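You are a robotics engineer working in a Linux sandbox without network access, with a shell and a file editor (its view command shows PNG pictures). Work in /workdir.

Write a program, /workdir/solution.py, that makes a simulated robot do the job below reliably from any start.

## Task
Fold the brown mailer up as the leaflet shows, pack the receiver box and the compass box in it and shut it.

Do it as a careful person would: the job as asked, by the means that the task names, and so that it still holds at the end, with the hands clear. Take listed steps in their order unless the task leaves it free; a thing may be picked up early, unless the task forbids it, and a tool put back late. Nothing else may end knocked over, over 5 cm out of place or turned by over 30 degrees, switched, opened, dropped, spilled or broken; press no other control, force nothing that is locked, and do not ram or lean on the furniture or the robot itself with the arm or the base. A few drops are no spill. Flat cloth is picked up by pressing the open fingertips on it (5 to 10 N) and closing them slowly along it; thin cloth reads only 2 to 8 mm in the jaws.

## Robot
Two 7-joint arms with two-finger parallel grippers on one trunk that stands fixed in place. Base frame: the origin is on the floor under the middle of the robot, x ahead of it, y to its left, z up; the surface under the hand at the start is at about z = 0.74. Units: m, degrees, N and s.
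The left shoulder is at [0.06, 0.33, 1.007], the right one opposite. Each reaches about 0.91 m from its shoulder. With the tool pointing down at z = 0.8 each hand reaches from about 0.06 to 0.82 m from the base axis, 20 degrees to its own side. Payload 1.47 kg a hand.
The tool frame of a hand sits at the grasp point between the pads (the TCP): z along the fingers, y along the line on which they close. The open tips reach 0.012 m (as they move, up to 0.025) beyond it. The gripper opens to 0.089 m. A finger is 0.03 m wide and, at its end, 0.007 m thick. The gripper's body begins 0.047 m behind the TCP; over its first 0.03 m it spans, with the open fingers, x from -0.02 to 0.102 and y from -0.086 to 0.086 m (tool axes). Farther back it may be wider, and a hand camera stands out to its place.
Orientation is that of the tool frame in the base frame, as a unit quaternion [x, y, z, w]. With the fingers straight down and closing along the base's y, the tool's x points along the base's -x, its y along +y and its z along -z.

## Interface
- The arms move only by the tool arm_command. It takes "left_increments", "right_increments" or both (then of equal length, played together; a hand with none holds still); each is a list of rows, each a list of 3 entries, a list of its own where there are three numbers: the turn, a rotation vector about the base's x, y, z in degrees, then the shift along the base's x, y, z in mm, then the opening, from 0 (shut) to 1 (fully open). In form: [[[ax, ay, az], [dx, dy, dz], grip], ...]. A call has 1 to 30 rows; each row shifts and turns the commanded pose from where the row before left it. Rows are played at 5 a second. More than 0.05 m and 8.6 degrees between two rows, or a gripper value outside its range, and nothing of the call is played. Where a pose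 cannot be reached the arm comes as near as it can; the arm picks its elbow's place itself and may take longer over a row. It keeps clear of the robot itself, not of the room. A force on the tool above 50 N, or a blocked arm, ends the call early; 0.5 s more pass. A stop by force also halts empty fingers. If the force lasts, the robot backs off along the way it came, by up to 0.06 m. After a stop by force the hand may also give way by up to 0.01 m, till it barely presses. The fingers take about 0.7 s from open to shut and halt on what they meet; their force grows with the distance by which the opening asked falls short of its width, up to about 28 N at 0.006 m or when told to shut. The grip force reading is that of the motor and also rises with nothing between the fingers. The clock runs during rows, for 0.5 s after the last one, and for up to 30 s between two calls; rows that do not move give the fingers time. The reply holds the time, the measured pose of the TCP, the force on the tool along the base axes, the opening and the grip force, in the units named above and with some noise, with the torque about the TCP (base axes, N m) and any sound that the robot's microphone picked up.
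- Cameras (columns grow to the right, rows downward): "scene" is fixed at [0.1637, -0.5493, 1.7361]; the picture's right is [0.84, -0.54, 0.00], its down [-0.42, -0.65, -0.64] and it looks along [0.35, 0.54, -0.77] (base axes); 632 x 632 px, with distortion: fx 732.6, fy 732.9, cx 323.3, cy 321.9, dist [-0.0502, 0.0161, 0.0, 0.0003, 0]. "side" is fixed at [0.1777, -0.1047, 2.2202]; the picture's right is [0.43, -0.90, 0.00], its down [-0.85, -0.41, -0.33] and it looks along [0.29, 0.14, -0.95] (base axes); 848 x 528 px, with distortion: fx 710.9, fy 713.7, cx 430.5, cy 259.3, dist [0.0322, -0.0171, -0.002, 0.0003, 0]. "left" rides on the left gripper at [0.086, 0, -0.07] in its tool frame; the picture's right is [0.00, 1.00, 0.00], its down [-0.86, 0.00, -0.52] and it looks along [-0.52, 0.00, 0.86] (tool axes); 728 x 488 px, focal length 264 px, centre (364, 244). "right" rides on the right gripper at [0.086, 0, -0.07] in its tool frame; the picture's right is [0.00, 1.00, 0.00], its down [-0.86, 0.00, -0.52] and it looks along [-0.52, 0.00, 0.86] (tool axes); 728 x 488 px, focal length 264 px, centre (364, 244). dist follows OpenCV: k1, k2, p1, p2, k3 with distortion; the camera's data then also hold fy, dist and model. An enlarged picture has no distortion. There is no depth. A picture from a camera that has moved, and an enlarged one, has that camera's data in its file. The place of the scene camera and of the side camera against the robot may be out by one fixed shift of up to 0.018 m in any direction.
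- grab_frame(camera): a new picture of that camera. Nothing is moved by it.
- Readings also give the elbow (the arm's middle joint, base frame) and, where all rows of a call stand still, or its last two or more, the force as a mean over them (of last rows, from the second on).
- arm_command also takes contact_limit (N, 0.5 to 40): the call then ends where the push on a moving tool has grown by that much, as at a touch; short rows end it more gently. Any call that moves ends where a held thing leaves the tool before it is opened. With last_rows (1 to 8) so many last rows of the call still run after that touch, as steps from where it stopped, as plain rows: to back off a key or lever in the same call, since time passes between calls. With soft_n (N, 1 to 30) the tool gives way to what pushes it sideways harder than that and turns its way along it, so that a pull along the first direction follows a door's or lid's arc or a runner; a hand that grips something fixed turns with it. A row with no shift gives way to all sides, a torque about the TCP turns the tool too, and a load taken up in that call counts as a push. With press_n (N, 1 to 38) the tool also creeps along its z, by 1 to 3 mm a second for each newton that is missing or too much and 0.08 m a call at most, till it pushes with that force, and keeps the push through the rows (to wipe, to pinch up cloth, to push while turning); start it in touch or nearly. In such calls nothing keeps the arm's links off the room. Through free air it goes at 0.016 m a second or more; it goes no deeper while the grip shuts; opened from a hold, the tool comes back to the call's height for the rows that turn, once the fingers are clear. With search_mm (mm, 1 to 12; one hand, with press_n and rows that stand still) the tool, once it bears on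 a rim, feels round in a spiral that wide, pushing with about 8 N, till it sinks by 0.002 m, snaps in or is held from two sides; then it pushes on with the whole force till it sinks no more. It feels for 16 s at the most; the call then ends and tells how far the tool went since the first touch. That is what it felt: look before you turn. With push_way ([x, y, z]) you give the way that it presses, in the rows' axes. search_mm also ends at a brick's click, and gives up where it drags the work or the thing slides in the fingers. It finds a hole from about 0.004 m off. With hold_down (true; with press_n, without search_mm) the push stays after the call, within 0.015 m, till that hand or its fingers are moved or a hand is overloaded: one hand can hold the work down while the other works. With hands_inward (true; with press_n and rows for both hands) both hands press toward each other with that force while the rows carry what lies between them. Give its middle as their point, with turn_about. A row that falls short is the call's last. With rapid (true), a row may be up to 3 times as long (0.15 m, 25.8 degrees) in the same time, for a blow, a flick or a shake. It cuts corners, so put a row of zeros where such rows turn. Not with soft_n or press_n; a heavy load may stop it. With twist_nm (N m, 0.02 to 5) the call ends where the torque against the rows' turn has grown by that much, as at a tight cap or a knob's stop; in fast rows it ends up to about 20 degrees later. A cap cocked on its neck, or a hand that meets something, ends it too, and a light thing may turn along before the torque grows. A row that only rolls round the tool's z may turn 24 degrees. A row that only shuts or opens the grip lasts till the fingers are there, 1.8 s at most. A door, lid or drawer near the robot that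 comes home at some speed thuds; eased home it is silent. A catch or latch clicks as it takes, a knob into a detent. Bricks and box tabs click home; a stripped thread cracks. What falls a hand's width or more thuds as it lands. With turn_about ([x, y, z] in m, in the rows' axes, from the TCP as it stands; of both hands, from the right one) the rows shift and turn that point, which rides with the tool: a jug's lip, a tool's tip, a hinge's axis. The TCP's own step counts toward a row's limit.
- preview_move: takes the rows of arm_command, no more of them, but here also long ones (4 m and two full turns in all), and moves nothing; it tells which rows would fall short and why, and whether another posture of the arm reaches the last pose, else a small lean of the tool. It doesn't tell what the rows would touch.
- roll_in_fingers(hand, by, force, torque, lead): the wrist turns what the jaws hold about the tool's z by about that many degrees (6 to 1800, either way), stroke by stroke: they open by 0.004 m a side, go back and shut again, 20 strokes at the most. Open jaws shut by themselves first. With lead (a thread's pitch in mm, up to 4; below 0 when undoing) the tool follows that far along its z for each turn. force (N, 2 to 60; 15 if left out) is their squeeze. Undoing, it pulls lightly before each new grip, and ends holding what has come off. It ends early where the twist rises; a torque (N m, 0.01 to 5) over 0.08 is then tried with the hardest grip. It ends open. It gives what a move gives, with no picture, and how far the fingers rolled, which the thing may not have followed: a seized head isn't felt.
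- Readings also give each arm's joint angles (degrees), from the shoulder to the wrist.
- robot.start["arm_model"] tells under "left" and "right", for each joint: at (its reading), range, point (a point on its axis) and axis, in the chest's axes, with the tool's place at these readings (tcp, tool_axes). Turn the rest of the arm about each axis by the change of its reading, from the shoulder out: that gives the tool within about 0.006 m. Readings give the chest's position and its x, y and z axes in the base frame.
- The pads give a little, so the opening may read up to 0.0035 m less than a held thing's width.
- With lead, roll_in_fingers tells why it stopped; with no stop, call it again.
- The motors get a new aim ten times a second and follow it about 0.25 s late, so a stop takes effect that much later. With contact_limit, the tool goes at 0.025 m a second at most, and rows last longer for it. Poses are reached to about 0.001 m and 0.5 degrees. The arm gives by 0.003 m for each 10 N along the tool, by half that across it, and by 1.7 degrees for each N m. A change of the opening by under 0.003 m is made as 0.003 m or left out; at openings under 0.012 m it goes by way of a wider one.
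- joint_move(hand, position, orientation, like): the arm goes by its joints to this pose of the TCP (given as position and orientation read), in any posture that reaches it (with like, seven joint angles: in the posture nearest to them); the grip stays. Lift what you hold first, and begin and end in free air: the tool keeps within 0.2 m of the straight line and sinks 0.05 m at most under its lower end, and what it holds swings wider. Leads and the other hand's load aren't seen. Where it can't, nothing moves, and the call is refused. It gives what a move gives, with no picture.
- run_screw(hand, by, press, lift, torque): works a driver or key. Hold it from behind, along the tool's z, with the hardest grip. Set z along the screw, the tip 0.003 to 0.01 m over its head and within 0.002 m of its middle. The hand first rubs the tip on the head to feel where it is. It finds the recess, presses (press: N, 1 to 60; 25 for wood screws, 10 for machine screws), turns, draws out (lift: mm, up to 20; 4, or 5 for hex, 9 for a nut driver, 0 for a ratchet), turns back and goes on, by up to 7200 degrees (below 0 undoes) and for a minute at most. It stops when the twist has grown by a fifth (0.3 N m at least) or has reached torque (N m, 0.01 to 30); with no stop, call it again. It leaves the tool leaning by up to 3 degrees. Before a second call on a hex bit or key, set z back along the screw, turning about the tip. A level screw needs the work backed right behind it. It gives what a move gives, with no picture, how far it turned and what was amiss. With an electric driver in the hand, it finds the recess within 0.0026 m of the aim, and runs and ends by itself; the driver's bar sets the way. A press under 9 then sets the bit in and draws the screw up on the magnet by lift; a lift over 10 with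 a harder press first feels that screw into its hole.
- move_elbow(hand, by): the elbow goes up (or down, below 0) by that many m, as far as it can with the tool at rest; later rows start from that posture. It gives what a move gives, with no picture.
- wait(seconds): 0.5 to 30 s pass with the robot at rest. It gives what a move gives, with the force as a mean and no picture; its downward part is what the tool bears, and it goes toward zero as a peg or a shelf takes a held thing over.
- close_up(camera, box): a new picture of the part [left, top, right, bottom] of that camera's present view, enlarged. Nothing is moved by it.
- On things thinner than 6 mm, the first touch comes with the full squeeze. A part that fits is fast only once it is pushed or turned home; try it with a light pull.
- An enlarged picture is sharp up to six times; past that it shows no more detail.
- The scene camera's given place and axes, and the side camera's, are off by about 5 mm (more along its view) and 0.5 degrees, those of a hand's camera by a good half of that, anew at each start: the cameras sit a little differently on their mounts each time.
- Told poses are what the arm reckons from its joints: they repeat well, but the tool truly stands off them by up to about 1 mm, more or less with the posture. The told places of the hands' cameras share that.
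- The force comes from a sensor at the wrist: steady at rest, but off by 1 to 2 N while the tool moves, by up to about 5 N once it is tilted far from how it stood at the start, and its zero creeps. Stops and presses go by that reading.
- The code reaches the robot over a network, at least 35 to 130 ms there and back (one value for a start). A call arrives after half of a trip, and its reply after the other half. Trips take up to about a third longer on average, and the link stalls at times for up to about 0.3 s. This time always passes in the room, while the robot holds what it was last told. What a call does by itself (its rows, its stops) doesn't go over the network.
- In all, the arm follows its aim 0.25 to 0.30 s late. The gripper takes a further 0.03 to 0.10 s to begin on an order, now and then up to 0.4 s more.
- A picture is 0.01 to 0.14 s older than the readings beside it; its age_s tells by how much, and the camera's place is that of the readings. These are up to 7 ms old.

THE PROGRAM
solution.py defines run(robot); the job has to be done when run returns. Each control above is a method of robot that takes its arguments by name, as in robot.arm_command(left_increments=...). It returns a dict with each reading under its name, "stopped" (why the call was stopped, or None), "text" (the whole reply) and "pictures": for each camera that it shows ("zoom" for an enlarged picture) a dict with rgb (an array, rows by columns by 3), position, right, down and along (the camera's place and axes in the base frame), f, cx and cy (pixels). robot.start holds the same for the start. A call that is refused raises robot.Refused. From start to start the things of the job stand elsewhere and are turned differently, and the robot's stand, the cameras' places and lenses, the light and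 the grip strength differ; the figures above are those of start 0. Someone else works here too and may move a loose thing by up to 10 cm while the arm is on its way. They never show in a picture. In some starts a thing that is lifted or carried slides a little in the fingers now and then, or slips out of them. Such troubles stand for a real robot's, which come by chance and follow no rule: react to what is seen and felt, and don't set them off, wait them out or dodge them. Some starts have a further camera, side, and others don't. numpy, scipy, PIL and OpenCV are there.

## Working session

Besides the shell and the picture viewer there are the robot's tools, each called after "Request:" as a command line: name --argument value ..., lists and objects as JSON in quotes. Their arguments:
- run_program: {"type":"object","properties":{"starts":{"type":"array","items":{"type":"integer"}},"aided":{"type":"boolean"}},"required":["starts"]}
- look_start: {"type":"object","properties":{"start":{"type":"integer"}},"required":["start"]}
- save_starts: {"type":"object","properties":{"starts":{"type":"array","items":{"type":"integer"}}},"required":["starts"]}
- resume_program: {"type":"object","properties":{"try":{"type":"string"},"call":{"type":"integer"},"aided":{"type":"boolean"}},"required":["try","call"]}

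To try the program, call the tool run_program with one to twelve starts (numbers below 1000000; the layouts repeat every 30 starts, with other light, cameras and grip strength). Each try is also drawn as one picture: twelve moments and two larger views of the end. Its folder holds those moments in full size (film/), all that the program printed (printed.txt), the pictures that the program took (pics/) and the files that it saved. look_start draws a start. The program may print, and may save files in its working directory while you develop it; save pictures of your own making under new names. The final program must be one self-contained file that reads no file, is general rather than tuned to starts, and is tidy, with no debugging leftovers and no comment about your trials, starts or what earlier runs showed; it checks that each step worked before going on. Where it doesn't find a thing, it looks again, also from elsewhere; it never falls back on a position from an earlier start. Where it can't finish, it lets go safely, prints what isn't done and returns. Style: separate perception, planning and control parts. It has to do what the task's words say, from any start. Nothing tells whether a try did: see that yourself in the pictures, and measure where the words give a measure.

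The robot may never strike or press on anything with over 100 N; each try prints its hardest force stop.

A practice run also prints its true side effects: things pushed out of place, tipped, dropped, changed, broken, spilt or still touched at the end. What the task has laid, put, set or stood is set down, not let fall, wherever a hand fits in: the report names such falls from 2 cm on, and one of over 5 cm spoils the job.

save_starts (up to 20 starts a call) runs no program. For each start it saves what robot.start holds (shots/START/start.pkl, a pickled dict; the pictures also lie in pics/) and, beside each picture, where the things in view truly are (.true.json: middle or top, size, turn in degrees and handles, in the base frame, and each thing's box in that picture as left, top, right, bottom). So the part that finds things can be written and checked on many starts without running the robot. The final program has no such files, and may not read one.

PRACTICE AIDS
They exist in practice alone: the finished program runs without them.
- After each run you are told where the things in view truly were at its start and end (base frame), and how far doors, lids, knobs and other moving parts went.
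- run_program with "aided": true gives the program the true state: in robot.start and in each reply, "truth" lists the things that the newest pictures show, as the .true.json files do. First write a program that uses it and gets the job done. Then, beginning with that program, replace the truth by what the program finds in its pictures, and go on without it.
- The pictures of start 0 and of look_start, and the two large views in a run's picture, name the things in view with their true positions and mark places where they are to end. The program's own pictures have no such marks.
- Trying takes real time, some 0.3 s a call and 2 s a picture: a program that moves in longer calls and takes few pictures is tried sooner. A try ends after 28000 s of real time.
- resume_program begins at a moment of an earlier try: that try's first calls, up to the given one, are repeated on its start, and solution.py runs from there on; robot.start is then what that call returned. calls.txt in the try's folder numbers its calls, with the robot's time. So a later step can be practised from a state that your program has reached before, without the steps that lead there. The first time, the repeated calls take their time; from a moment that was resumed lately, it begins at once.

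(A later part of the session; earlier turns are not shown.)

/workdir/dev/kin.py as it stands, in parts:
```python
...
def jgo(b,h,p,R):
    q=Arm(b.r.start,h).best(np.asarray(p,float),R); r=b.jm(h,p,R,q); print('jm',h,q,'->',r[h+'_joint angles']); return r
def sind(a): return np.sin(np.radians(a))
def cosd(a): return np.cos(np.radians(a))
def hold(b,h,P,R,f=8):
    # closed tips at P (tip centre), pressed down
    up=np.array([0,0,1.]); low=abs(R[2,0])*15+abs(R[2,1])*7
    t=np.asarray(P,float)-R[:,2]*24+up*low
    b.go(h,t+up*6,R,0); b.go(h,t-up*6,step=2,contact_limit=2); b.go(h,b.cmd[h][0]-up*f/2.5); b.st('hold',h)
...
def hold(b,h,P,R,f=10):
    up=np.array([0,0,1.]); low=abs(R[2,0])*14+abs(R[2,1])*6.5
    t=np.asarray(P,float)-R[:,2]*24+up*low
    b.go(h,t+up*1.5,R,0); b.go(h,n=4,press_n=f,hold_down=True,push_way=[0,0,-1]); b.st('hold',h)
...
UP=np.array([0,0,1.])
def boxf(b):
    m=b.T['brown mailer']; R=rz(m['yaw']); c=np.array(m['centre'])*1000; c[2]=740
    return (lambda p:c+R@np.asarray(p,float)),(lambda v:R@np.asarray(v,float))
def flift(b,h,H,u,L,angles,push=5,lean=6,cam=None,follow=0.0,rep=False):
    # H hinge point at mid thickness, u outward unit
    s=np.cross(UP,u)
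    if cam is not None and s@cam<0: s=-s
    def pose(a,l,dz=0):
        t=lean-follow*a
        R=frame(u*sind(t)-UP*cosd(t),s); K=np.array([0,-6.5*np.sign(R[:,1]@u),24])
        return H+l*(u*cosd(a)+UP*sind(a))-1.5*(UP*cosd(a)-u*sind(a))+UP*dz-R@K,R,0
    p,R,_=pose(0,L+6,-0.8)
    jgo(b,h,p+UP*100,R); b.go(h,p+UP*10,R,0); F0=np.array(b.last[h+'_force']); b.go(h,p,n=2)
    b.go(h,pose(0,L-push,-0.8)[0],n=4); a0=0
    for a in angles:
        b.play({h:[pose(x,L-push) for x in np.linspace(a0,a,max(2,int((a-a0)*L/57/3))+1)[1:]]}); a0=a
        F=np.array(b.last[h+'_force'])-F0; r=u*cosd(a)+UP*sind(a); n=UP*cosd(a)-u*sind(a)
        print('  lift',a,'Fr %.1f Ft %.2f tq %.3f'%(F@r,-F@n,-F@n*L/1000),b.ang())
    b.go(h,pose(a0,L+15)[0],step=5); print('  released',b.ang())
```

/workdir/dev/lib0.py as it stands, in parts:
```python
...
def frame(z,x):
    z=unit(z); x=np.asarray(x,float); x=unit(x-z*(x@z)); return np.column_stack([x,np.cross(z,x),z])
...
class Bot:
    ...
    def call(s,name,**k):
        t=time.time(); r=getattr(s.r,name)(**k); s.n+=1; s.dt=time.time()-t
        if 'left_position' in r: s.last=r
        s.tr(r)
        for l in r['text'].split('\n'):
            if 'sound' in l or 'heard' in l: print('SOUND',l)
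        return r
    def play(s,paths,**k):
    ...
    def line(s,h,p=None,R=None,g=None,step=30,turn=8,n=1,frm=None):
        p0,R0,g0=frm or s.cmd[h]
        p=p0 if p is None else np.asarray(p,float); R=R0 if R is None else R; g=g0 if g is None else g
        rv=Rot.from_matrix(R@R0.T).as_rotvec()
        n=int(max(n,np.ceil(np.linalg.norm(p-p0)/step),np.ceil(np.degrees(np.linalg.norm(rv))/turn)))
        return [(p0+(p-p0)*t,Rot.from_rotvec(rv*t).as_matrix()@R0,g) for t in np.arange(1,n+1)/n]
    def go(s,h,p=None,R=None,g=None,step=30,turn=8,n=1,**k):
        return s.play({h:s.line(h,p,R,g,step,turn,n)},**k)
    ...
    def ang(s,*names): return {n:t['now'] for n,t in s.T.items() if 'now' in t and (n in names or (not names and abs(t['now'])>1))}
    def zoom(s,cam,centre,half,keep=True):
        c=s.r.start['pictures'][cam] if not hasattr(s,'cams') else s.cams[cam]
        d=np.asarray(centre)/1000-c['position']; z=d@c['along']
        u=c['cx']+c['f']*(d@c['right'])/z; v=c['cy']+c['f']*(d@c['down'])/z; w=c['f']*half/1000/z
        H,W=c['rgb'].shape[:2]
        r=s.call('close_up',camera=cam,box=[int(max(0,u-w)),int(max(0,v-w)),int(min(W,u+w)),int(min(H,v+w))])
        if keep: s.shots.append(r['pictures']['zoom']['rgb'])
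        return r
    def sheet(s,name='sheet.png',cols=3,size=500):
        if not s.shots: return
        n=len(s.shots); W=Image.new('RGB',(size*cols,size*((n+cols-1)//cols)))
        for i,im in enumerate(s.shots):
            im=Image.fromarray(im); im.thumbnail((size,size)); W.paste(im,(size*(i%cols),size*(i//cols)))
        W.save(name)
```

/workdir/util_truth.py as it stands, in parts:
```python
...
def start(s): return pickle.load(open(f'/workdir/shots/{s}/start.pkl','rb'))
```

View /workdir/runs/003_start0/pics/001_zoom.png

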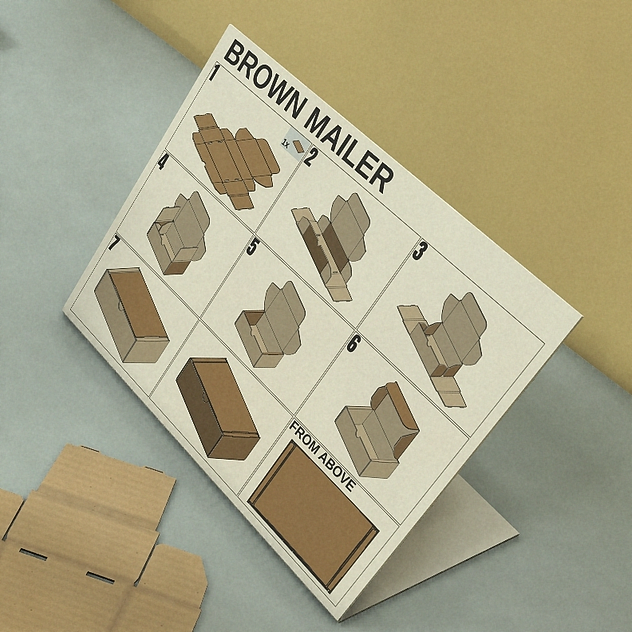

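View /workdir/pics/tops.png

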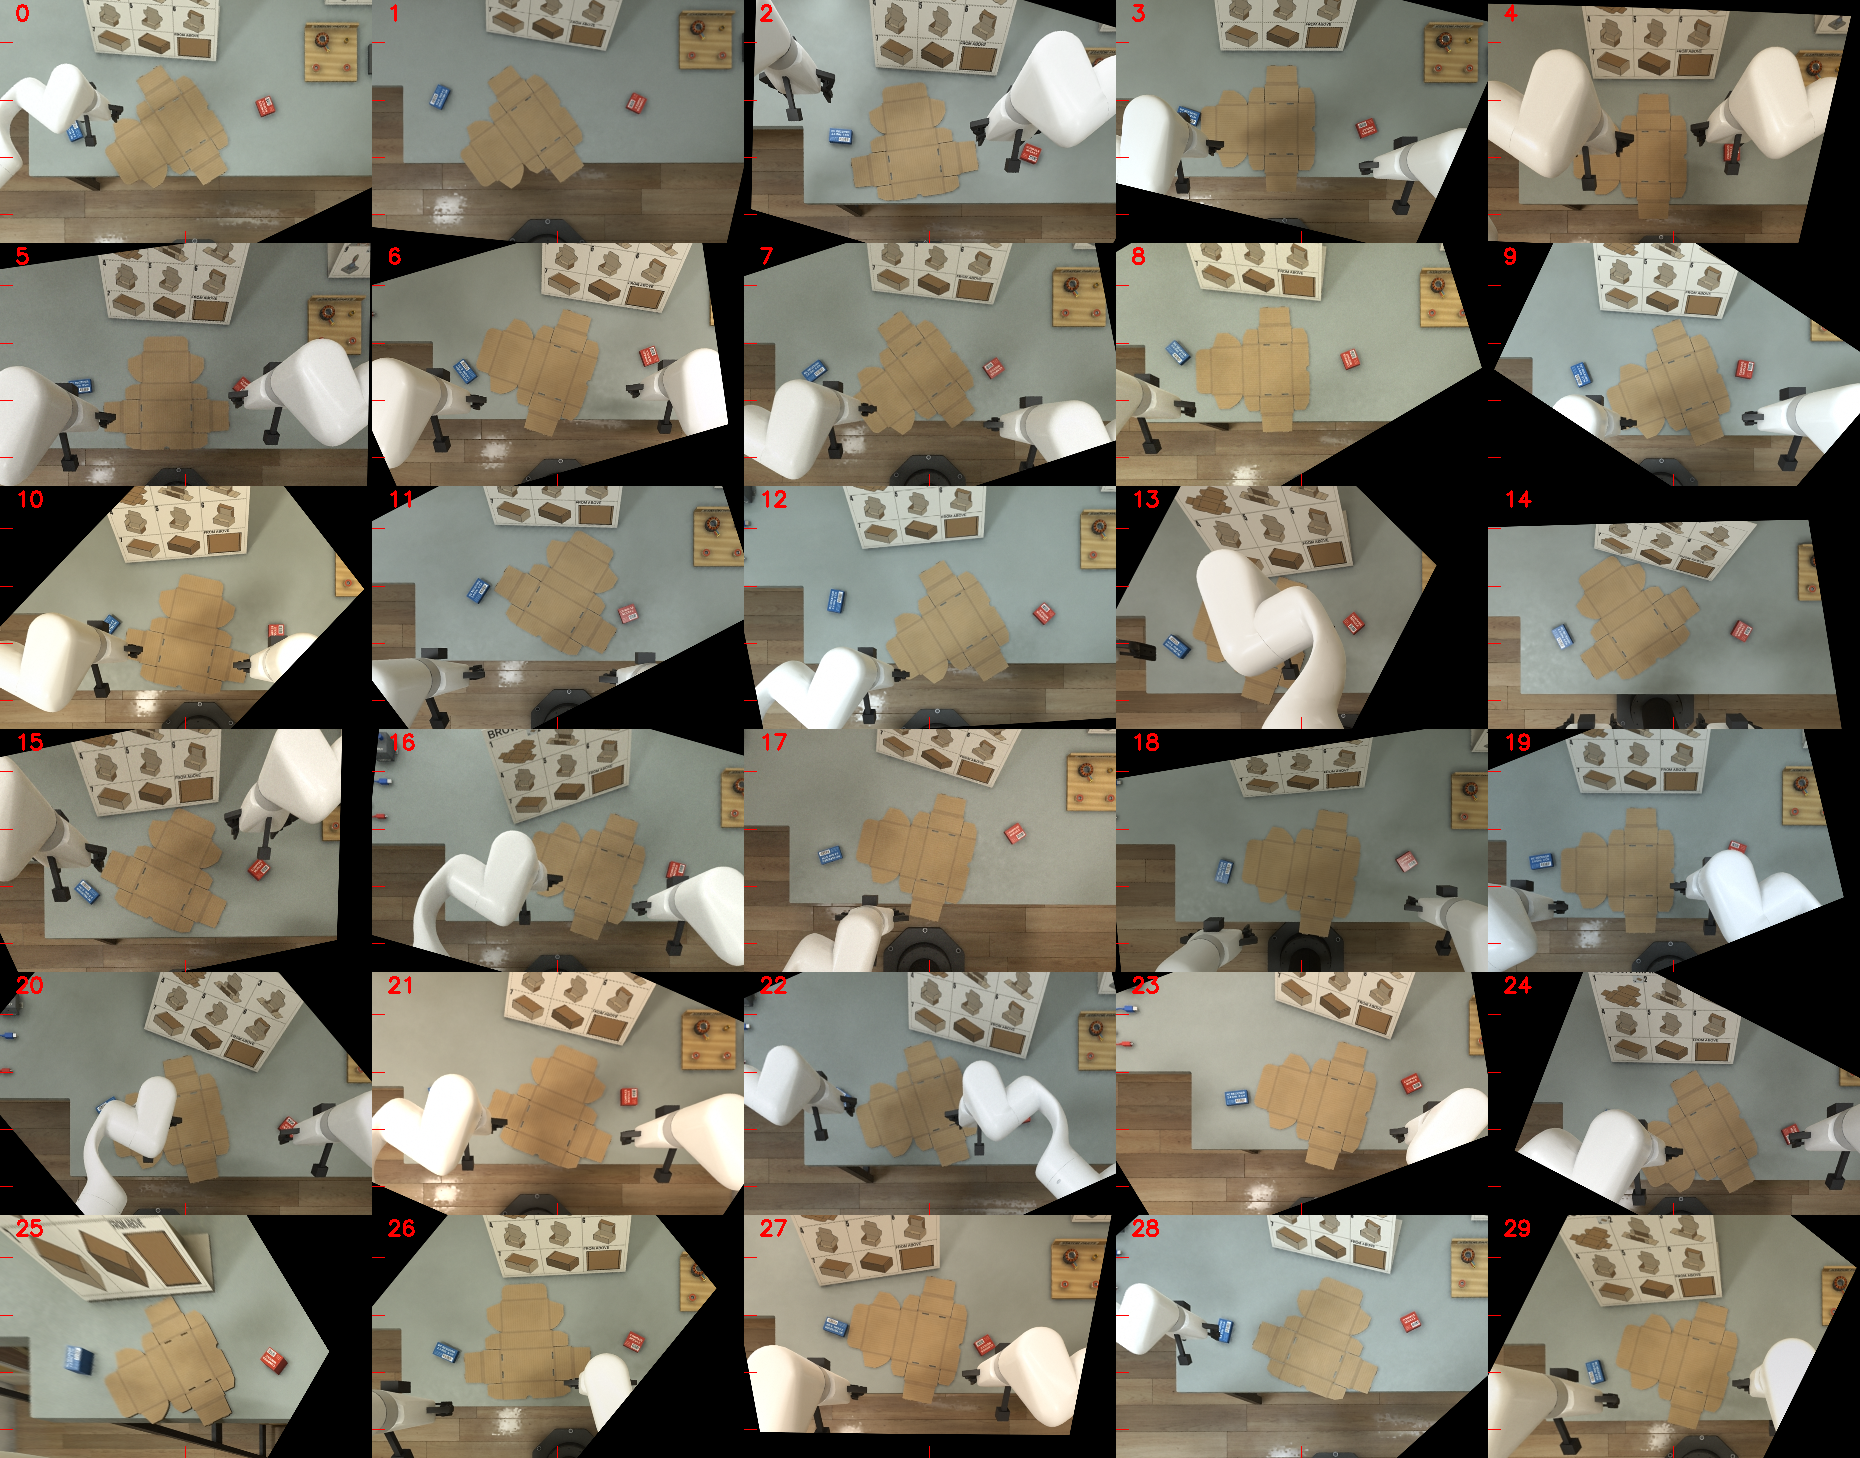

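View /workdir/pics/grip.png

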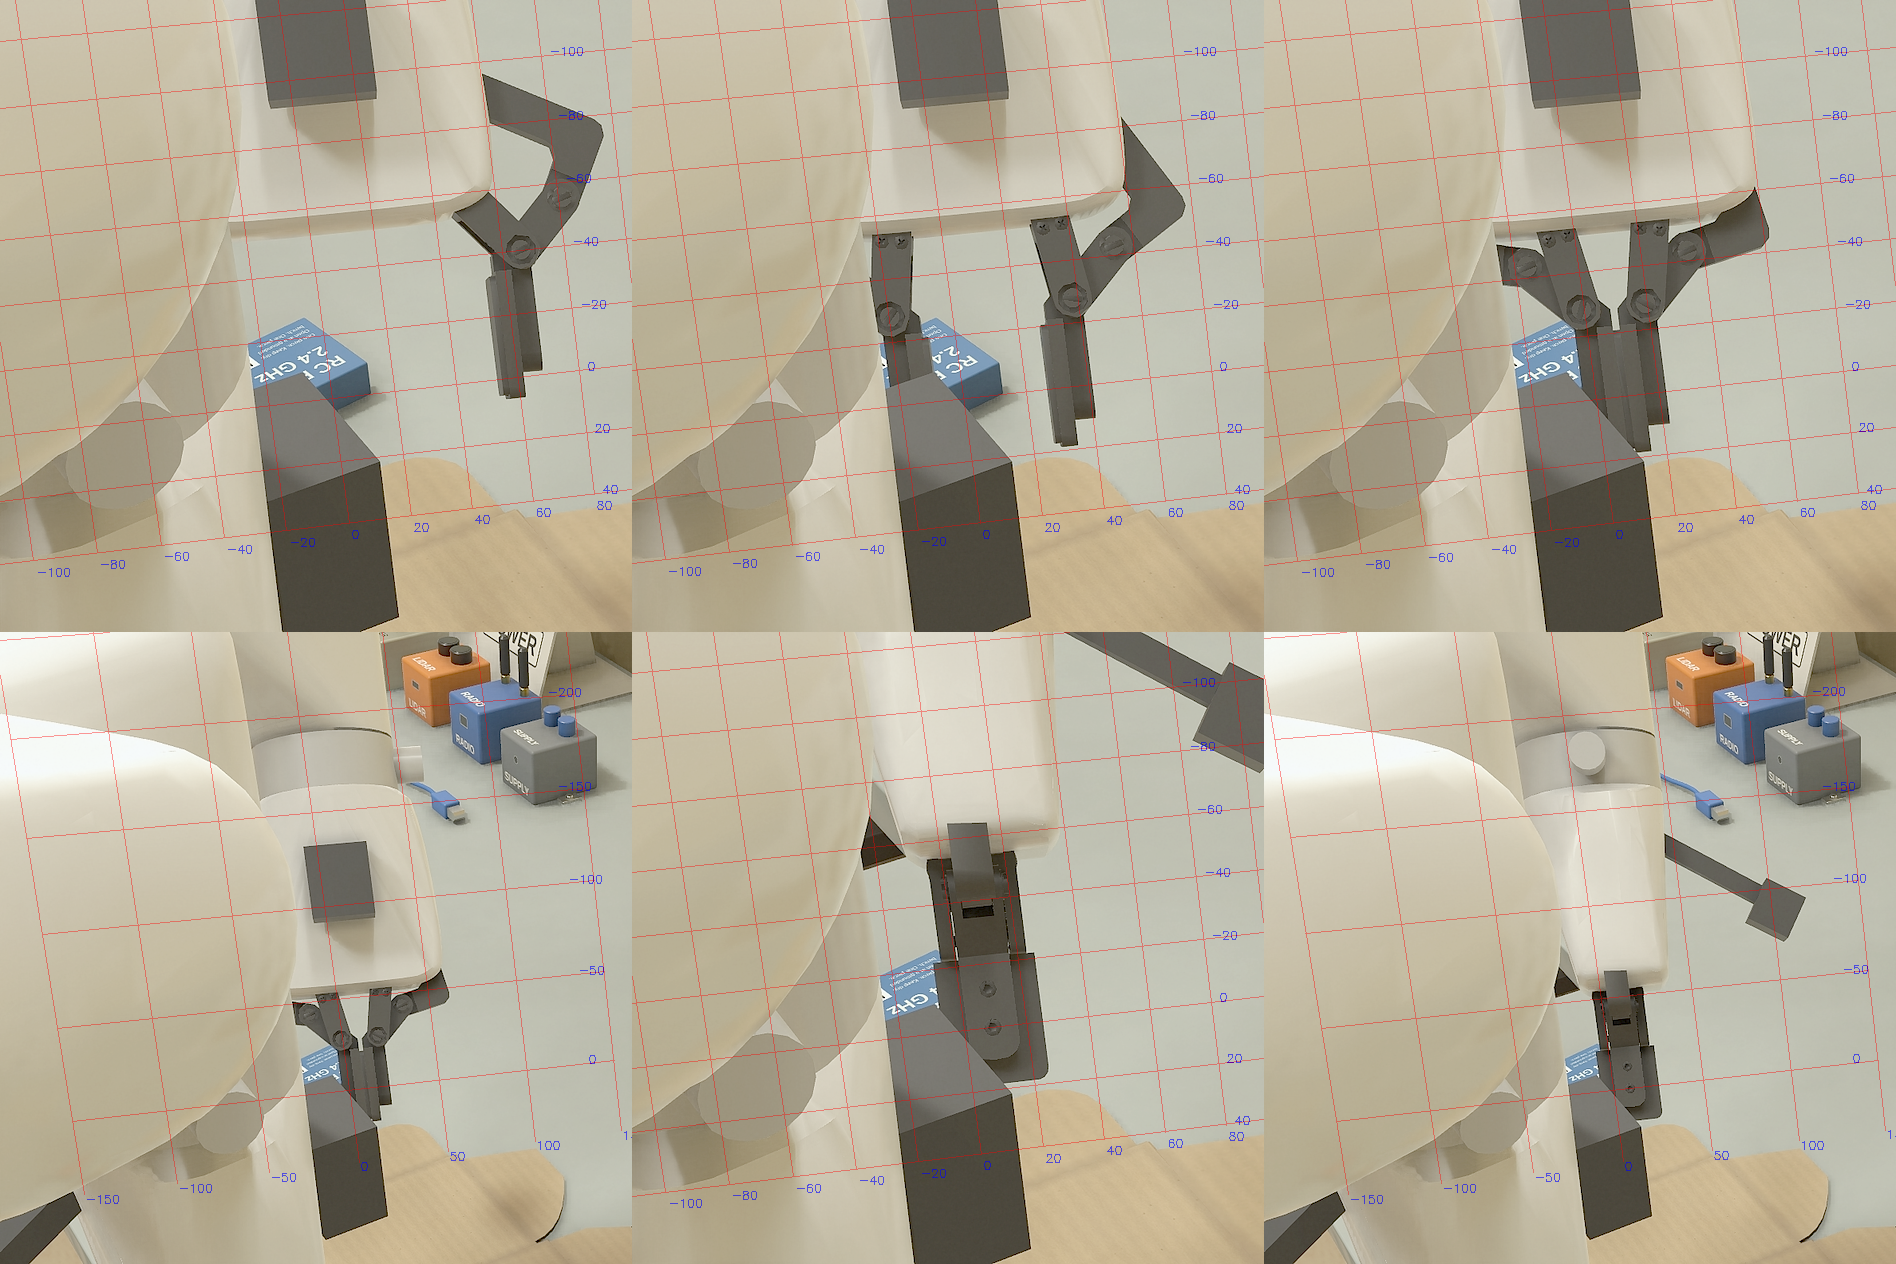

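```bash
cd /workdir; cat > dev/e1.py <<'EOF'
def run(robot):
    b=Bot(robot)
    W,V=boxf(b)
    RL=frame(V([0,-sind(20),-cosd(20)]),V([0,1,0]))
    jgo(b,'left',W([0,40,130]),RL)
    hold(b,'left',W([0,5,3]),RL,28)
    W,V=boxf(b)
    h='right'; u=V([0,-1,0]); H=W([30,-56.5,1.5]); L=58.7; s=V([1,0,0]); lean=6
    R=frame(u*sind(lean)-UP*cosd(lean),s); K=np.array([0,-6.5*np.sign(R[:,1]@u),24])
    def pose(a,l,dn=-1.5,dz=0): return H+l*(u*cosd(a)+UP*sind(a))+dn*(UP*cosd(a)-u*sind(a))+UP*dz-R@K,R,0
    p=pose(0,L+6,dz=-.8)[0]
    jgo(b,h,p+UP*100,R); b.go(h,p+UP*10,R,0,n=2); b.go(h,n=2); F0=np.array(b.last[h+'_force']); b.go(h,p,n=2)
    def rep(tag,a):
        b.go(h,n=2)
        F=np.array(b.last[h+'_force'])-F0; r=u*cosd(a)+UP*sind(a); n=UP*cosd(a)-u*sind(a)
        k=b.pose(h)[0]+b.pose(h)[1]@K-H
        print(tag,a,'Fr %.1f Ft %.2f'%(F@r,-F@n),'r %.1f n %.1f'%(k@r,k@n),b.ang(),'box',(np.array(b.T['brown mailer']['centre'])*1000),'hold',b.last['left_force'])
    for push in (4,8,12,16,20):
        b.go(h,pose(0,L-push,dz=-.8)[0],n=2); rep('push %d'%push,0)
    a0=0
    for a in (3,6,10,15,20,25,30,40,50,60):
        pu=lambda x:np.interp(x,[0,30,60],[20,18,8])
        b.play({h:[pose(x,L-pu(x)) for x in np.linspace(a0,a,max(2,int((a-a0)/3))+1)[1:]]}); a0=a; rep('lift',a)
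    b.zoom('scene',W([0,-50,30]),130)
    b.go(h,b.cmd[h][0]+u*35,step=5); rep('released',60)
    a0=30
    for a in (75,90,105,115,125,135):
        b.play({h:[pose(a0,L-4,-8)]} if 0 else {h:b.line(h,pose(a0,L-4,-8)[0])})
        b.play({h:[pose(x,L-4) for x in np.linspace(a0,a,int((a-a0)/4)+1)]}); rep('fold',a)
        a0=a-35
        b.play({h:[pose(x,L-4) for x in np.linspace(a,a0,9)]}); rep('  back',a0)
    b.zoom('scene',W([0,-50,30]),130)
    b.call('wait',seconds=20); print(b.ang())
    b.sheet(cols=2)
EOF
cat dev/lib0.py dev/kin.py dev/e1.py > solution.py
```

```text
(no output)
```

Request:
run_program --starts '[4]' --aided true

```text
start 4: the program ran to its end; ended at 120 s after 72 calls; force stops 0; side effects: dx mailer is still touched; picture: runs/018_start4/film.png
truly, at the start (base frame, m): brown mailer middle [0.495, 0.07, 0.741], turned 0.0 degrees; receiver box middle [0.524, 0.414, 0.748], turned -170.0 degrees; brown mailer inside top [0.495, 0.074, 0.743], turned 0.0 degrees; compass box middle [0.507, -0.2, 0.748], turned 0.0 degrees; brown mailer front wall middle [0.495, -0.016, 0.741], turned to 0.0 degrees (shut 90.0, open 0.0); brown mailer left front ear middle [0.38, -0.015, 0.741], turned to -0.0 degrees (shut 90.0, open 0.0); brown mailer right front ear middle [0.61, -0.014, 0.741], turned to -0.0 degrees (shut 90.0, open 0.0); brown mailer left outer wall middle [0.372, 0.07, 0.741], turned to -0.0 degrees (shut 90.0, open 0.0); brown mailer left lid wing middle [0.391, 0.241, 0.741], turned to 0.0 degrees (shut 90.0, open 0.0); brown mailer left wall top middle [0.339, 0.07, 0.741], turned to -0.0 degrees (shut 90.0, open 0.0); brown mailer left back ear middle [0.38, 0.155, 0.741], turned to 0.0 degrees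 (shut 90.0, open 0.0); brown mailer lid middle [0.495, 0.241, 0.741], turned to -0.0 degrees (shut 90.0, open 0.0); brown mailer back wall middle [0.495, 0.156, 0.741], turned to -0.0 degrees (shut 90.0, open 0.0); brown mailer left inner wall middle [0.307, 0.07, 0.741], turned to -0.0 degrees (shut 90.0, open 0.0); brown mailer right outer wall middle [0.618, 0.07, 0.741], turned to -0.0 degrees (shut 90.0, open 0.0); brown mailer tuck flap middle [0.495, 0.321, 0.741], turned to -0.0 degrees (shut 90.0, open 0.0)
truly, at the end (base frame, m): brown mailer middle [0.503, 0.074, 0.741], turned 1.0 degrees; receiver box middle [0.524, 0.414, 0.748], turned -170.0 degrees; brown mailer inside top [0.503, 0.078, 0.743], turned 1.0 degrees; compass box middle [0.507, -0.2, 0.748], turned 0.0 degrees; brown mailer front wall middle [0.504, -0.01, 0.751], turned to 19.9 degrees (shut 90.0, open 0.0); brown mailer back wall middle [0.502, 0.16, 0.742], turned to 0.0 degrees (shut 90.0, open 0.0); brown mailer right front ear middle [0.619, -0.007, 0.751], turned to -0.0 degrees (shut 90.0, open 0.0); brown mailer right outer wall middle [0.626, 0.076, 0.742], turned to 0.0 degrees (shut 90.0, open 0.0); brown mailer left outer wall middle [0.38, 0.072, 0.742], turned to 0.0 degrees (shut 90.0, open 0.0); brown mailer right back ear middle [0.616, 0.161, 0.742], turned to 0.0 degrees (shut 90.0, open 0.0); brown mailer left back ear middle [0.387, 0.157, 0.742], turned to 0.0 degrees (shut 90.0, open 0.0); brown mailer left front ear middle [0.39, -0.011, 0.751], turned to -0.0 degrees (shut 90.0, open 0.0); brown mailer right wall top middle [0.659, 0.077, 0.742], turned to -0.0 degrees (shut 90.0, open 0.0); brown mailer left wall top middle [0.347, 0.072, 0.742], turned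 to -0.0 degrees (shut 90.0, open 0.0); brown mailer lid middle [0.5, 0.245, 0.742], turned to -0.0 degrees (shut 90.0, open 0.0); brown mailer right inner wall middle [0.691, 0.077, 0.742], turned to -0.0 degrees (shut 90.0, open 0.0)
truly, parts that move: brown mailer front wall turns from 90 (shut) to 0 (open) degrees: 0 at the start, 0 to 49.7 on the way, 19.9 at the end; brown mailer left front ear turns from 90 (shut) to 0 (open) degrees: -0 at the start, -0 to -0 on the way, -0 at the end; brown mailer right front ear turns from 90 (shut) to 0 (open) degrees: -0 at the start, -0 to -0 on the way, -0 at the end; brown mailer left outer wall turns from 90 (shut) to 0 (open) degrees: -0 at the start, -0 to -0 on the way, 0 at the end; brown mailer left lid wing turns from 90 (shut) to 0 (open) degrees: 0 at the start, 0 to 0 on the way, 0 at the end; brown mailer left wall top turns from 90 (shut) to 0 (open) degrees: -0 at the start, -0 to -0 on the way, -0 at the end; brown mailer left back ear turns from 90 (shut) to 0 (open) degrees: 0 at the start, 0 to 0 on the way, 0 at the end; brown mailer lid turns from 90 (shut) to 0 (open) degrees: -0 at the start, -0 to -0 on the way, -0 at the end
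6.2, 26.8]
push 20 0 Fr 19.6 Ft -7.20 r 54.3 n -1.9 {} box [499.  72. 741.] hold [-6.3, 7.6, 26.6]
lift 3 Fr 18.2 Ft -0.65 r 54.2 n -4.7 {} box [499.  72. 741.] hold [-6.6, 7.9, 27.0]
lift 6 Fr 17.4 Ft 2.03 r 53.7 n -6.3 {'front wall': 1.2} box [499.  72. 741.] hold [-6.9, 7.9, 27.2]
lift 10 Fr 15.8 Ft 3.19 r 53.9 n -6.7 {'front wall': 4.5} box [499.  72. 741.] hold [-6.6, 7.9, 26.9]
lift 15 Fr 15.8 Ft 3.81 r 53.6 n -7.6 {'front wall': 8.1} box [499.  72. 741.] hold [-6.6, 8.0, 27.0]
lift 20 Fr 15.2 Ft 4.91 r 53.0 n -8.5 {'front wall': 11.9} box [499.  72. 741.] hold [-6.4, 7.9, 27.3]
lift 25 Fr 15.4 Ft 7.18 r 52.5 n -10.4 {'front wall': 14.5} box [499.  73. 741.] hold [-6.6, 8.3, 27.3]
lift 30 Fr 15.4 Ft 7.29 r 52.2 n -11.0 {'front wall': 18.5} box [499.  73. 741.] hold [-6.5, 8.3, 27.2]
lift 40 Fr 13.3 Ft 6.72 r 52.7 n -8.9 {'front wall': 29.7} box [499.  73. 741.] hold [-6.2, 8.0, 26.8]
lift 50 Fr 9.7 Ft 5.54 r 53.5 n -7.2 {'front wall': 40.5} box [499.  73. 741.] hold [-6.3, 8.2, 27.0]
lift 60 Fr 0.1 Ft 0.04 r 51.2 n -1.7 {'front wall': 20.0} box [499.  73. 741.] hold [-6.1, 7.7, 26.7]
released 60 Fr -0.1 Ft -0.17 r 68.6 n -31.7 {'front wall': 20.0} box [499.  73. 741.] hold [-5.9, 7.5, 26.8]
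fold 75 Fr 0.1 Ft 0.17 r 54.7 n -1.8 {'front wall': 20.0} box [499.  72. 741.] hold [-5.7, 7.4, 26.6]
  back 40 Fr 0.1 Ft -0.08 r 55.6 n -1.5 {'front wall': 20.0} box [499.  72. 741.] hold [-5.4, 7.1, 26.2]
fold 90 Fr 0.0 Ft 0.10 r 55.0 n -2.2 {'front wall': 20.0} box [500.  72. 741.] hold [-6.0, 6.4, 28.1]
  back 55 Fr -0.2 Ft -0.25 r 55.4 n -2.1 {'front wall': 20.0} box [500.  72. 741.] hold [-5.6, 6.2, 27.9]
fold 105 Fr 0.8 Ft 13.77 r 54.3 n -8.9 {'front wall': 20.0} box [500.  72. 741.] hold [-5.6, 10.3, 26.2]
  back 70 Fr -0.1 Ft -0.19 r 54.4 n -1.6 {'front wall': 20.0} box [500.  72. 741.] hold [-5.6, 6.6, 27.7]
fold 115 Fr -0.3 Ft 23.36 r 53.6 n -12.7 {'front wall': 20.0} box [501.  72. 741.] hold [-6.3, 14.4, 28.6]
  back 80 Fr 0.1 Ft -0.43 r 54.9 n -2.1 {'front wall': 20.0} box [501.  72. 741.] hold [-4.3, 5.8, 28.5]
fold 125 Fr -1.6 Ft 31.59 r 54.4 n -16.7 {'front wall': 19.9} box [502.  73. 741.] hold [-4.6, 16.7, 28.1]
  back 90 Fr 0.1 Ft -0.20 r 54.7 n -2.1 {'front wall': 19.9} box [502.  73. 741.] hold [-3.3, 8.4, 28.3]
fold 135 Fr -6.9 Ft 40.73 r 54.5 n -20.8 {'front wall': 19.9} box [503.  74. 741.] hold [-2.5, 20.4, 26.9]
  back 100 Fr 1.1 Ft 6.80 r 55.1 n -5.2 {'front wall': 19.9} box [503.  74. 741.] hold [-1.6, 11.4, 28.5]
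{'front wall': 19.9}
```

View /workdir/runs/018_start4/film.png

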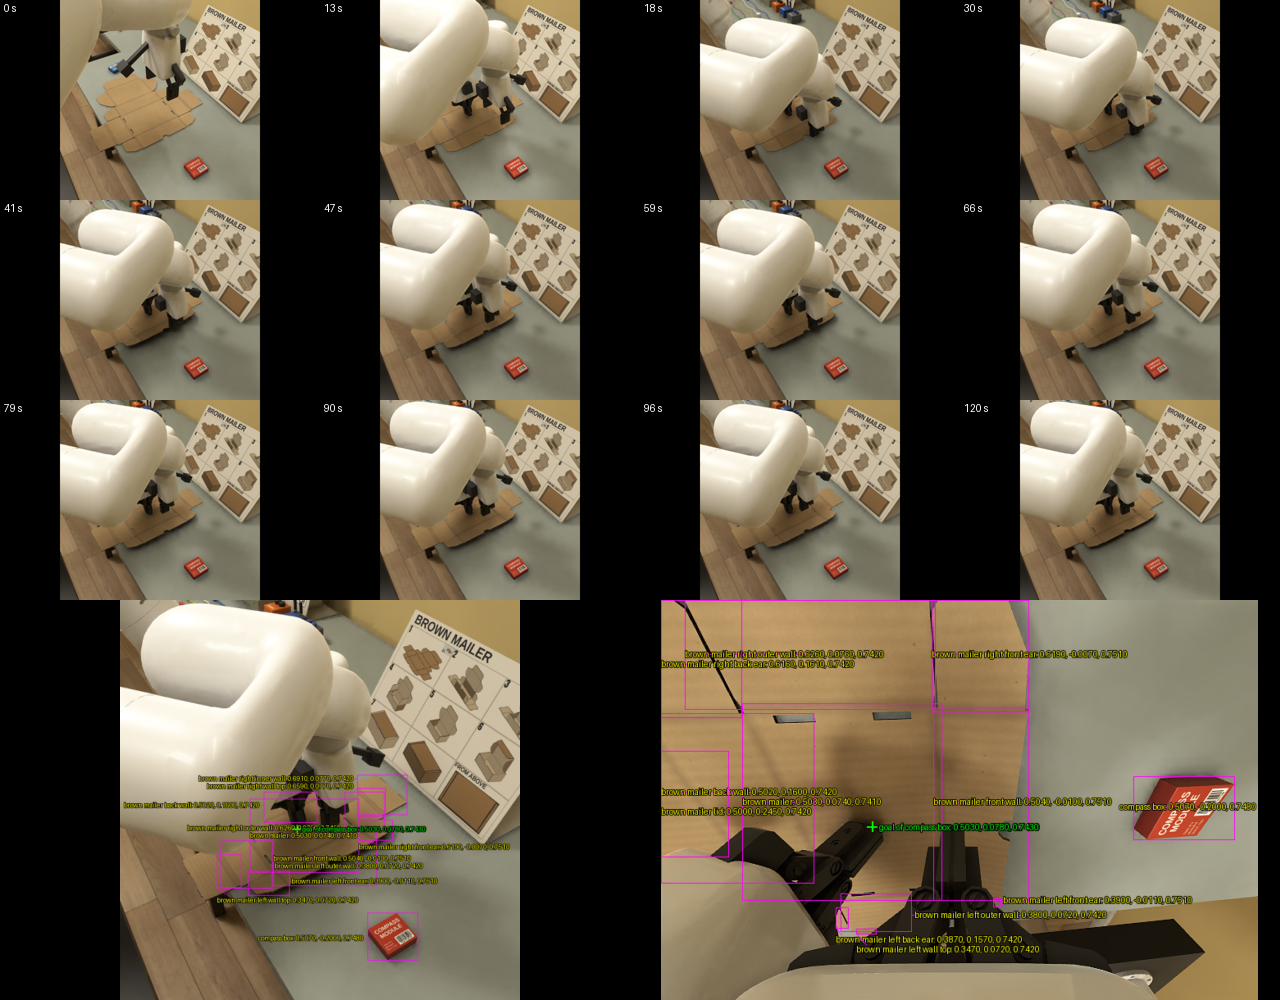

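```bash
cd /workdir; head -12 runs/018_start4/printed.txt; sed -n 1,45p runs/018_start4/calls.txt | cut -c1-120; ls runs/018_start4/film
```

```text
jm left [ 20.5   7.1   0.3 128.2  29.   41.1  89.3] -> [23.3, 7.3, -2.6, 128.0, 29.6, 41.4, 88.9]
[3] hold | l p[495.7  82.5 770.1] e[0. 0. 0.] F[-10.    4.3  28.1] o0.0
jm right [ 33.9  22.1  -1.7 105.   -5.3  56.2  35.4] -> [34.6, 22.0, -2.5, 105.4, -5.0, 55.8, 35.3]
push 4 0 Fr 6.2 Ft -3.40 r 58.8 n -1.8 {} box [497.  69. 741.] hold [-8.4, 3.8, 27.1]
push 8 0 Fr 10.0 Ft -5.10 r 58.4 n -1.7 {} box [497.  70. 741.] hold [-8.3, 4.8, 27.1]
push 12 0 Fr 13.9 Ft -6.10 r 57.5 n -1.6 {} box [498.  70. 741.] hold [-7.3, 5.3, 27.2]
push 16 0 Fr 16.3 Ft -6.40 r 56.1 n -1.6 {} box [498.  71. 741.] hold [-6.8, 6.2, 26.8]
push 20 0 Fr 19.6 Ft -7.20 r 54.3 n -1.9 {} box [499.  72. 741.] hold [-6.3, 7.6, 26.6]
lift 3 Fr 18.2 Ft -0.65 r 54.2 n -4.7 {} box [499.  72. 741.] hold [-6.6, 7.9, 27.0]
lift 6 Fr 17.4 Ft 2.03 r 53.7 n -6.3 {'front wall': 1.2} box [499.  72. 741.] hold [-6.9, 7.9, 27.2]
lift 10 Fr 15.8 Ft 3.19 r 53.9 n -6.7 {'front wall': 4.5} box [499.  72. 741.] hold [-6.6, 7.9, 26.9]
lift 15 Fr 15.8 Ft 3.81 r 53.6 n -7.6 {'front wall': 8.1} box [499.  72. 741.] hold [-6.6, 8.0, 27.0]
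1 5.6 s joint_move
2 6.9 s arm_command
3 8.3 s arm_command
4 13.0 s joint_move
5 14.4 s arm_command
6 15.4 s arm_command
7 16.4 s arm_command
8 17.4 s arm_command
9 18.4 s arm_command
10 19.4 s arm_command
11 20.4 s arm_command
12 21.3 s arm_command
13 22.3 s arm_command
14 23.3 s arm_command
15 24.3 s arm_command
16 25.3 s arm_command
17 26.3 s arm_command
18 27.3 s arm_command
19 28.3 s arm_command
20 29.2 s arm_command
21 30.2 s arm_command
22 31.2 s arm_command
23 32.2 s arm_command
24 33.2 s arm_command
25 34.2 s arm_command
26 35.2 s arm_command
27 36.2 s arm_command
28 37.2 s arm_command
29 38.1 s arm_command
30 39.1 s arm_command
31 40.1 s arm_command
32 41.3 s arm_command
33 42.3 s arm_command
34 43.6 s arm_command
35 44.6 s arm_command
36 45.8 s arm_command
37 46.8 s arm_command
38 46.8 s close_up
39 48.8 s arm_command
40 49.8 s arm_command
41 50.9 s arm_command
42 53.8 s arm_command
43 54.8 s arm_command
44 57.2 s arm_command
45 58.2 s arm_command
00_0s.png
01_13s.png
02_18s.png
03_30s.png
04_41s.png
05_47s.png
06_59s.png
07_66s.png
08_79s.png
09_90s.png
10_96s.png
11_120s.png
```

```bash
cd /workdir; cat > dev/e1.py <<'EOF'
def run(robot):
    b=Bot(robot)
    W,V=boxf(b)
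    print(b.last['left_force'], b.ang())
    h='right'; u=V([0,-1,0]); H=W([0,-56.5,1.5]); L=58.7
    def pose(a,lean=None,d=9):
        lean=np.interp(a,[20,60],[15,35]) if lean is None else lean
        R=frame(-u*sind(lean)-UP*cosd(lean),u)
        r=u*cosd(a)+UP*sind(a); n=UP*cosd(a)-u*sind(a)
        if a<90-lean: p=H+r*L-n*1.5-R@[-16,0,20-d]
        else: p=H+r*(L-d)-n*5.5-R@[-12,0,20]
        return p,R,0
    p,R,_=pose(20)
    b.go(h,b.cmd[h][0]+u*60+UP*60); jgo(b,h,p+u*20+UP*60,R); b.go(h,p+u*20); b.go(h,n=2); F0=np.array(b.last[h+'_force']); b.go(h,p,n=2)
    def rep(tag,a):
        b.go(h,n=2)
        F=np.array(b.last[h+'_force'])-F0; r=u*cosd(a)+UP*sind(a); n=UP*cosd(a)-u*sind(a)
        print(tag,a,'Fr %.1f Ft %.2f'%(F@r,-F@n),b.ang(),'box',(np.array(b.T['brown mailer']['centre'])*1000),'hold',b.last['left_force'])
    a0=20
    for a in (45,60,75,90,105,115,125,135,145):
        b.play({h:[pose(x) for x in np.linspace(a0,a,int((a-a0)/4)+1)]}); rep('fold',a)
        if abs(b.last[h+'_force'][1])>20: break
        a0=max(20,a-55)
        b.play({h:[pose(x) for x in np.linspace(a,a0,12)]}); rep('  back',a0)
    b.zoom('scene',W([0,-50,30]),130)
    b.call('wait',seconds=20); print(b.ang())
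    b.sheet(cols=2)
EOF
cat dev/lib0.py dev/kin.py dev/e1.py > solution.py
```

```text
(no output)
```

Request:
resume_program --try "runs/018_start4" --call 40 --aided true

```text
start 4: the program crashed; ended at 136 s after 41 calls; force stops 0; side effects: dx mailer is still touched; picture: runs/019_start4/film.png
truly, at the start (base frame, m): brown mailer middle [0.495, 0.07, 0.741], turned 0.0 degrees; receiver box middle [0.524, 0.414, 0.748], turned -170.0 degrees; brown mailer inside top [0.495, 0.074, 0.743], turned 0.0 degrees; compass box middle [0.507, -0.2, 0.748], turned 0.0 degrees; brown mailer front wall middle [0.495, -0.016, 0.741], turned to 0.0 degrees (shut 90.0, open 0.0); brown mailer left front ear middle [0.38, -0.015, 0.741], turned to -0.0 degrees (shut 90.0, open 0.0); brown mailer right front ear middle [0.61, -0.014, 0.741], turned to -0.0 degrees (shut 90.0, open 0.0); brown mailer left outer wall middle [0.372, 0.07, 0.741], turned to -0.0 degrees (shut 90.0, open 0.0); brown mailer left lid wing middle [0.391, 0.241, 0.741], turned to 0.0 degrees (shut 90.0, open 0.0); brown mailer left wall top middle [0.339, 0.07, 0.741], turned to -0.0 degrees (shut 90.0, open 0.0); brown mailer left back ear middle [0.38, 0.155, 0.741], turned to 0.0 degrees (shut 90.0, open 0.0); brown mailer lid middle [0.495, 0.241, 0.741], turned to -0.0 degrees (shut 90.0, open 0.0); brown mailer back wall middle [0.495, 0.156, 0.741], turned to -0.0 degrees (shut 90.0, open 0.0); brown mailer left inner wall middle [0.307, 0.07, 0.741], turned to -0.0 degrees (shut 90.0, open 0.0); brown mailer right outer wall middle [0.618, 0.07, 0.741], turned to -0.0 degrees (shut 90.0, open 0.0); brown mailer tuck flap middle [0.495, 0.321, 0.741],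 turned to -0.0 degrees (shut 90.0, open 0.0)
truly, at the end (base frame, m): brown mailer middle [0.501, 0.071, 0.741], turned 1.0 degrees; receiver box middle [0.524, 0.414, 0.748], turned -170.0 degrees; brown mailer inside top [0.501, 0.075, 0.743], turned 1.0 degrees; compass box middle [0.507, -0.2, 0.748], turned 0.0 degrees; brown mailer front wall middle [0.502, -0.013, 0.751], turned to 18.4 degrees (shut 90.0, open 0.0); brown mailer back wall middle [0.499, 0.157, 0.741], turned to 0.0 degrees (shut 90.0, open 0.0); brown mailer left front ear middle [0.387, -0.014, 0.75], turned to -0.0 degrees (shut 90.0, open 0.0); brown mailer left outer wall middle [0.378, 0.069, 0.742], turned to 0.0 degrees (shut 90.0, open 0.0); brown mailer right front ear middle [0.617, -0.011, 0.75], turned to -0.0 degrees (shut 90.0, open 0.0); brown mailer right outer wall middle [0.624, 0.073, 0.742], turned to 0.0 degrees (shut 90.0, open 0.0); brown mailer left back ear middle [0.385, 0.154, 0.742], turned to 0.0 degrees (shut 90.0, open 0.0); brown mailer right back ear middle [0.614, 0.157, 0.742], turned to 0.0 degrees (shut 90.0, open 0.0); brown mailer left wall top middle [0.345, 0.069, 0.742], turned to -0.0 degrees (shut 90.0, open 0.0); brown mailer right wall top middle [0.656, 0.073, 0.742], turned to -0.0 degrees (shut 90.0, open 0.0); brown mailer lid middle [0.498, 0.242, 0.742], turned to -0.0 degrees (shut 90.0, open 0.0); brown mailer left inner wall middle [0.312, 0.068, 0.742], turned to -0.0 degrees (shut 90.0, open 0.0)
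truly, parts that move: brown mailer front wall turns from 90 (shut) to 0 (open) degrees: 0 at the start, 0 to 49.7 on the way, 18.4 at the end; brown mailer left front ear turns from 90 (shut) to 0 (open) degrees: -0 at the start, -0 to -0 on the way, -0 at the end; brown mailer right front ear turns from 90 (shut) to 0 (open) degrees: -0 at the start, -0 to -0 on the way, -0 at the end; brown mailer left outer wall turns from 90 (shut) to 0 (open) degrees: -0 at the start, -0 to -0 on the way, 0 at the end; brown mailer left lid wing turns from 90 (shut) to 0 (open) degrees: 0 at the start, 0 to 0 on the way, 0 at the end; brown mailer left wall top turns from 90 (shut) to 0 (open) degrees: -0 at the start, -0 to -0 on the way, -0 at the end; brown mailer left back ear turns from 90 (shut) to 0 (open) degrees: 0 at the start, 0 to 0 on the way, 0 at the end; brown mailer lid turns from 90 (shut) to 0 (open) degrees: -0 at the start, -0 to -0 on the way, -0 at the end
[-5.9, 7.5, 26.8] {'front wall': 20.0}
jm right [ 25.9  15.6   0.  124.3  23.5  36.   96.3] -> [26.3, 15.8, -0.2, 124.0, 23.6, 36.3, 96.5]
fold 45 Fr -2.1 Ft 1.68 {'front wall': 20.4} box [500.  72. 741.] hold [-5.6, 6.3, 27.9]
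  back 20 Fr -1.5 Ft 0.53 {'front wall': 20.1} box [500.  72. 741.] hold [-5.7, 6.0, 27.8]
fold 60 Fr -2.4 Ft 0.89 {'front wall': 20.3} box [500.  72. 741.] hold [-5.4, 6.1, 27.5]
  back 20 Fr -0.6 Ft -0.02 {'front wall': 18.8} box [500.  72. 741.] hold [-5.1, 5.8, 27.6]
fold 75 Fr -2.4 Ft 0.31 {'front wall': 20.6} box [500.  72. 741.] hold [-4.9, 5.7, 27.4]
  back 20 Fr -1.3 Ft -0.81 {'front wall': 18.3} box [500.  72. 741.] hold [-4.6, 5.5, 27.2]
fold 90 Fr -2.3 Ft -0.52 {'front wall': 18.4} box [500.  72. 741.] hold [-4.5, 5.8, 27.1]
  back 35 Fr -1.9 Ft 1.47 {'front wall': 18.4} box [500.  72. 741.] hold [-4.4, 5.2, 27.0]
fold 105 Fr -2.4 Ft -1.08 {'front wall': 18.4} box [500.  72. 741.] hold [-4.3, 5.3, 27.0]
  back 50 Fr -2.3 Ft 1.13 {'front wall': 18.4} box [500.  72. 741.] hold [-4.1, 5.1, 26.6]
fold 115 Fr -2.1 Ft -1.44 {'front wall': 18.4} box [500.  71. 741.] hold [-3.9, 4.7, 26.9]
  back 60 Fr -2.4 Ft 0.66 {'front wall': 18.4} box [500.  71. 741.] hold [-3.8, 5.0, 26.6]
fold 125 Fr -1.9 Ft -1.70 {'front wall': 18.4} box [500.  71. 741.] hold [-3.6, 4.7, 26.3]
  back 70 Fr -2.5 Ft 0.14 {'front wall': 18.4} box [500.  71. 741.] hold [-3.4, 4.7, 26.5]
fold 135 Fr -1.5 Ft -2.00 {'front wall': 18.4} box [500.  71. 741.] hold [-3.5, 4.4, 26.2]
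  back 80 Fr -2.7 Ft -0.07 {'front wall': 18.4} box [500.  71. 741.] hold [-3.1, 4.3, 26.3]
fold 145 Fr -1.1 Ft -2.15 {'front wall': 18.4} box [501.  71. 741.] hold [-3.1, 5.2, 27.8]
  back 90 Fr -2.6 Ft -0.43 {'front wall': 18.4} box [501.  71. 741.] hold [-3.4, 5.0, 28.0]
Traceback (most recent call last):
  File "solution.py", line 174, in run
    b.zoom('scene',W([0,-50,30]),130)
    ~~~~~~^^^^^^^^^^^^^^^^^^^^^^^^^^^
  File "solution.py", line 63, in zoom
    c=s.r.start['pictures'][cam] if not hasattr(s,'cams') else s.cams[cam]
      ~~~~~~~~~~~~~~~~~~~~~^^^^^
KeyError: 'scene'
```

```bash
cd /workdir; python3 - <<'EOF'
s=open('dev/lib0.py').read()
s=s.replace("""        c=s.r.start['pictures'][cam] if not hasattr(s,'cams') else s.cams[cam]
""","""        if not hasattr(s,'cams'): s.cams=dict(s.r.start.get('pictures') or {})
        if cam not in s.cams: s.cams[cam]=s.r.grab_frame(camera=cam)['pictures'][cam]
        c=s.cams[cam]
""")
open('dev/lib0.py','w').write(s)
s=open('dev/e1.py').read()
s=s.replace("def pose(a,lean=None,d=9):\n        lean=np.interp(a,[20,60],[15,35]) if lean is None else lean","def pose(a):\n        lean=np.interp(a,[20,60],[22,35]); d=np.interp(a,[20,40],[6,20])")
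s=s.replace("        return p,R,0\n","        p[2]=max(p[2],741+24*cosd(lean)+14*sind(lean))\n        return p,R,0\n")
s=s.replace("for a in (45,60,75,90,105,115,125,135,145)","for a in (45,60,75,90,105,120,135,150)")
open('dev/e1.py','w').write(s)
EOF
cat dev/lib0.py dev/kin.py dev/e1.py > solution.py
```

```text
(no output)
```

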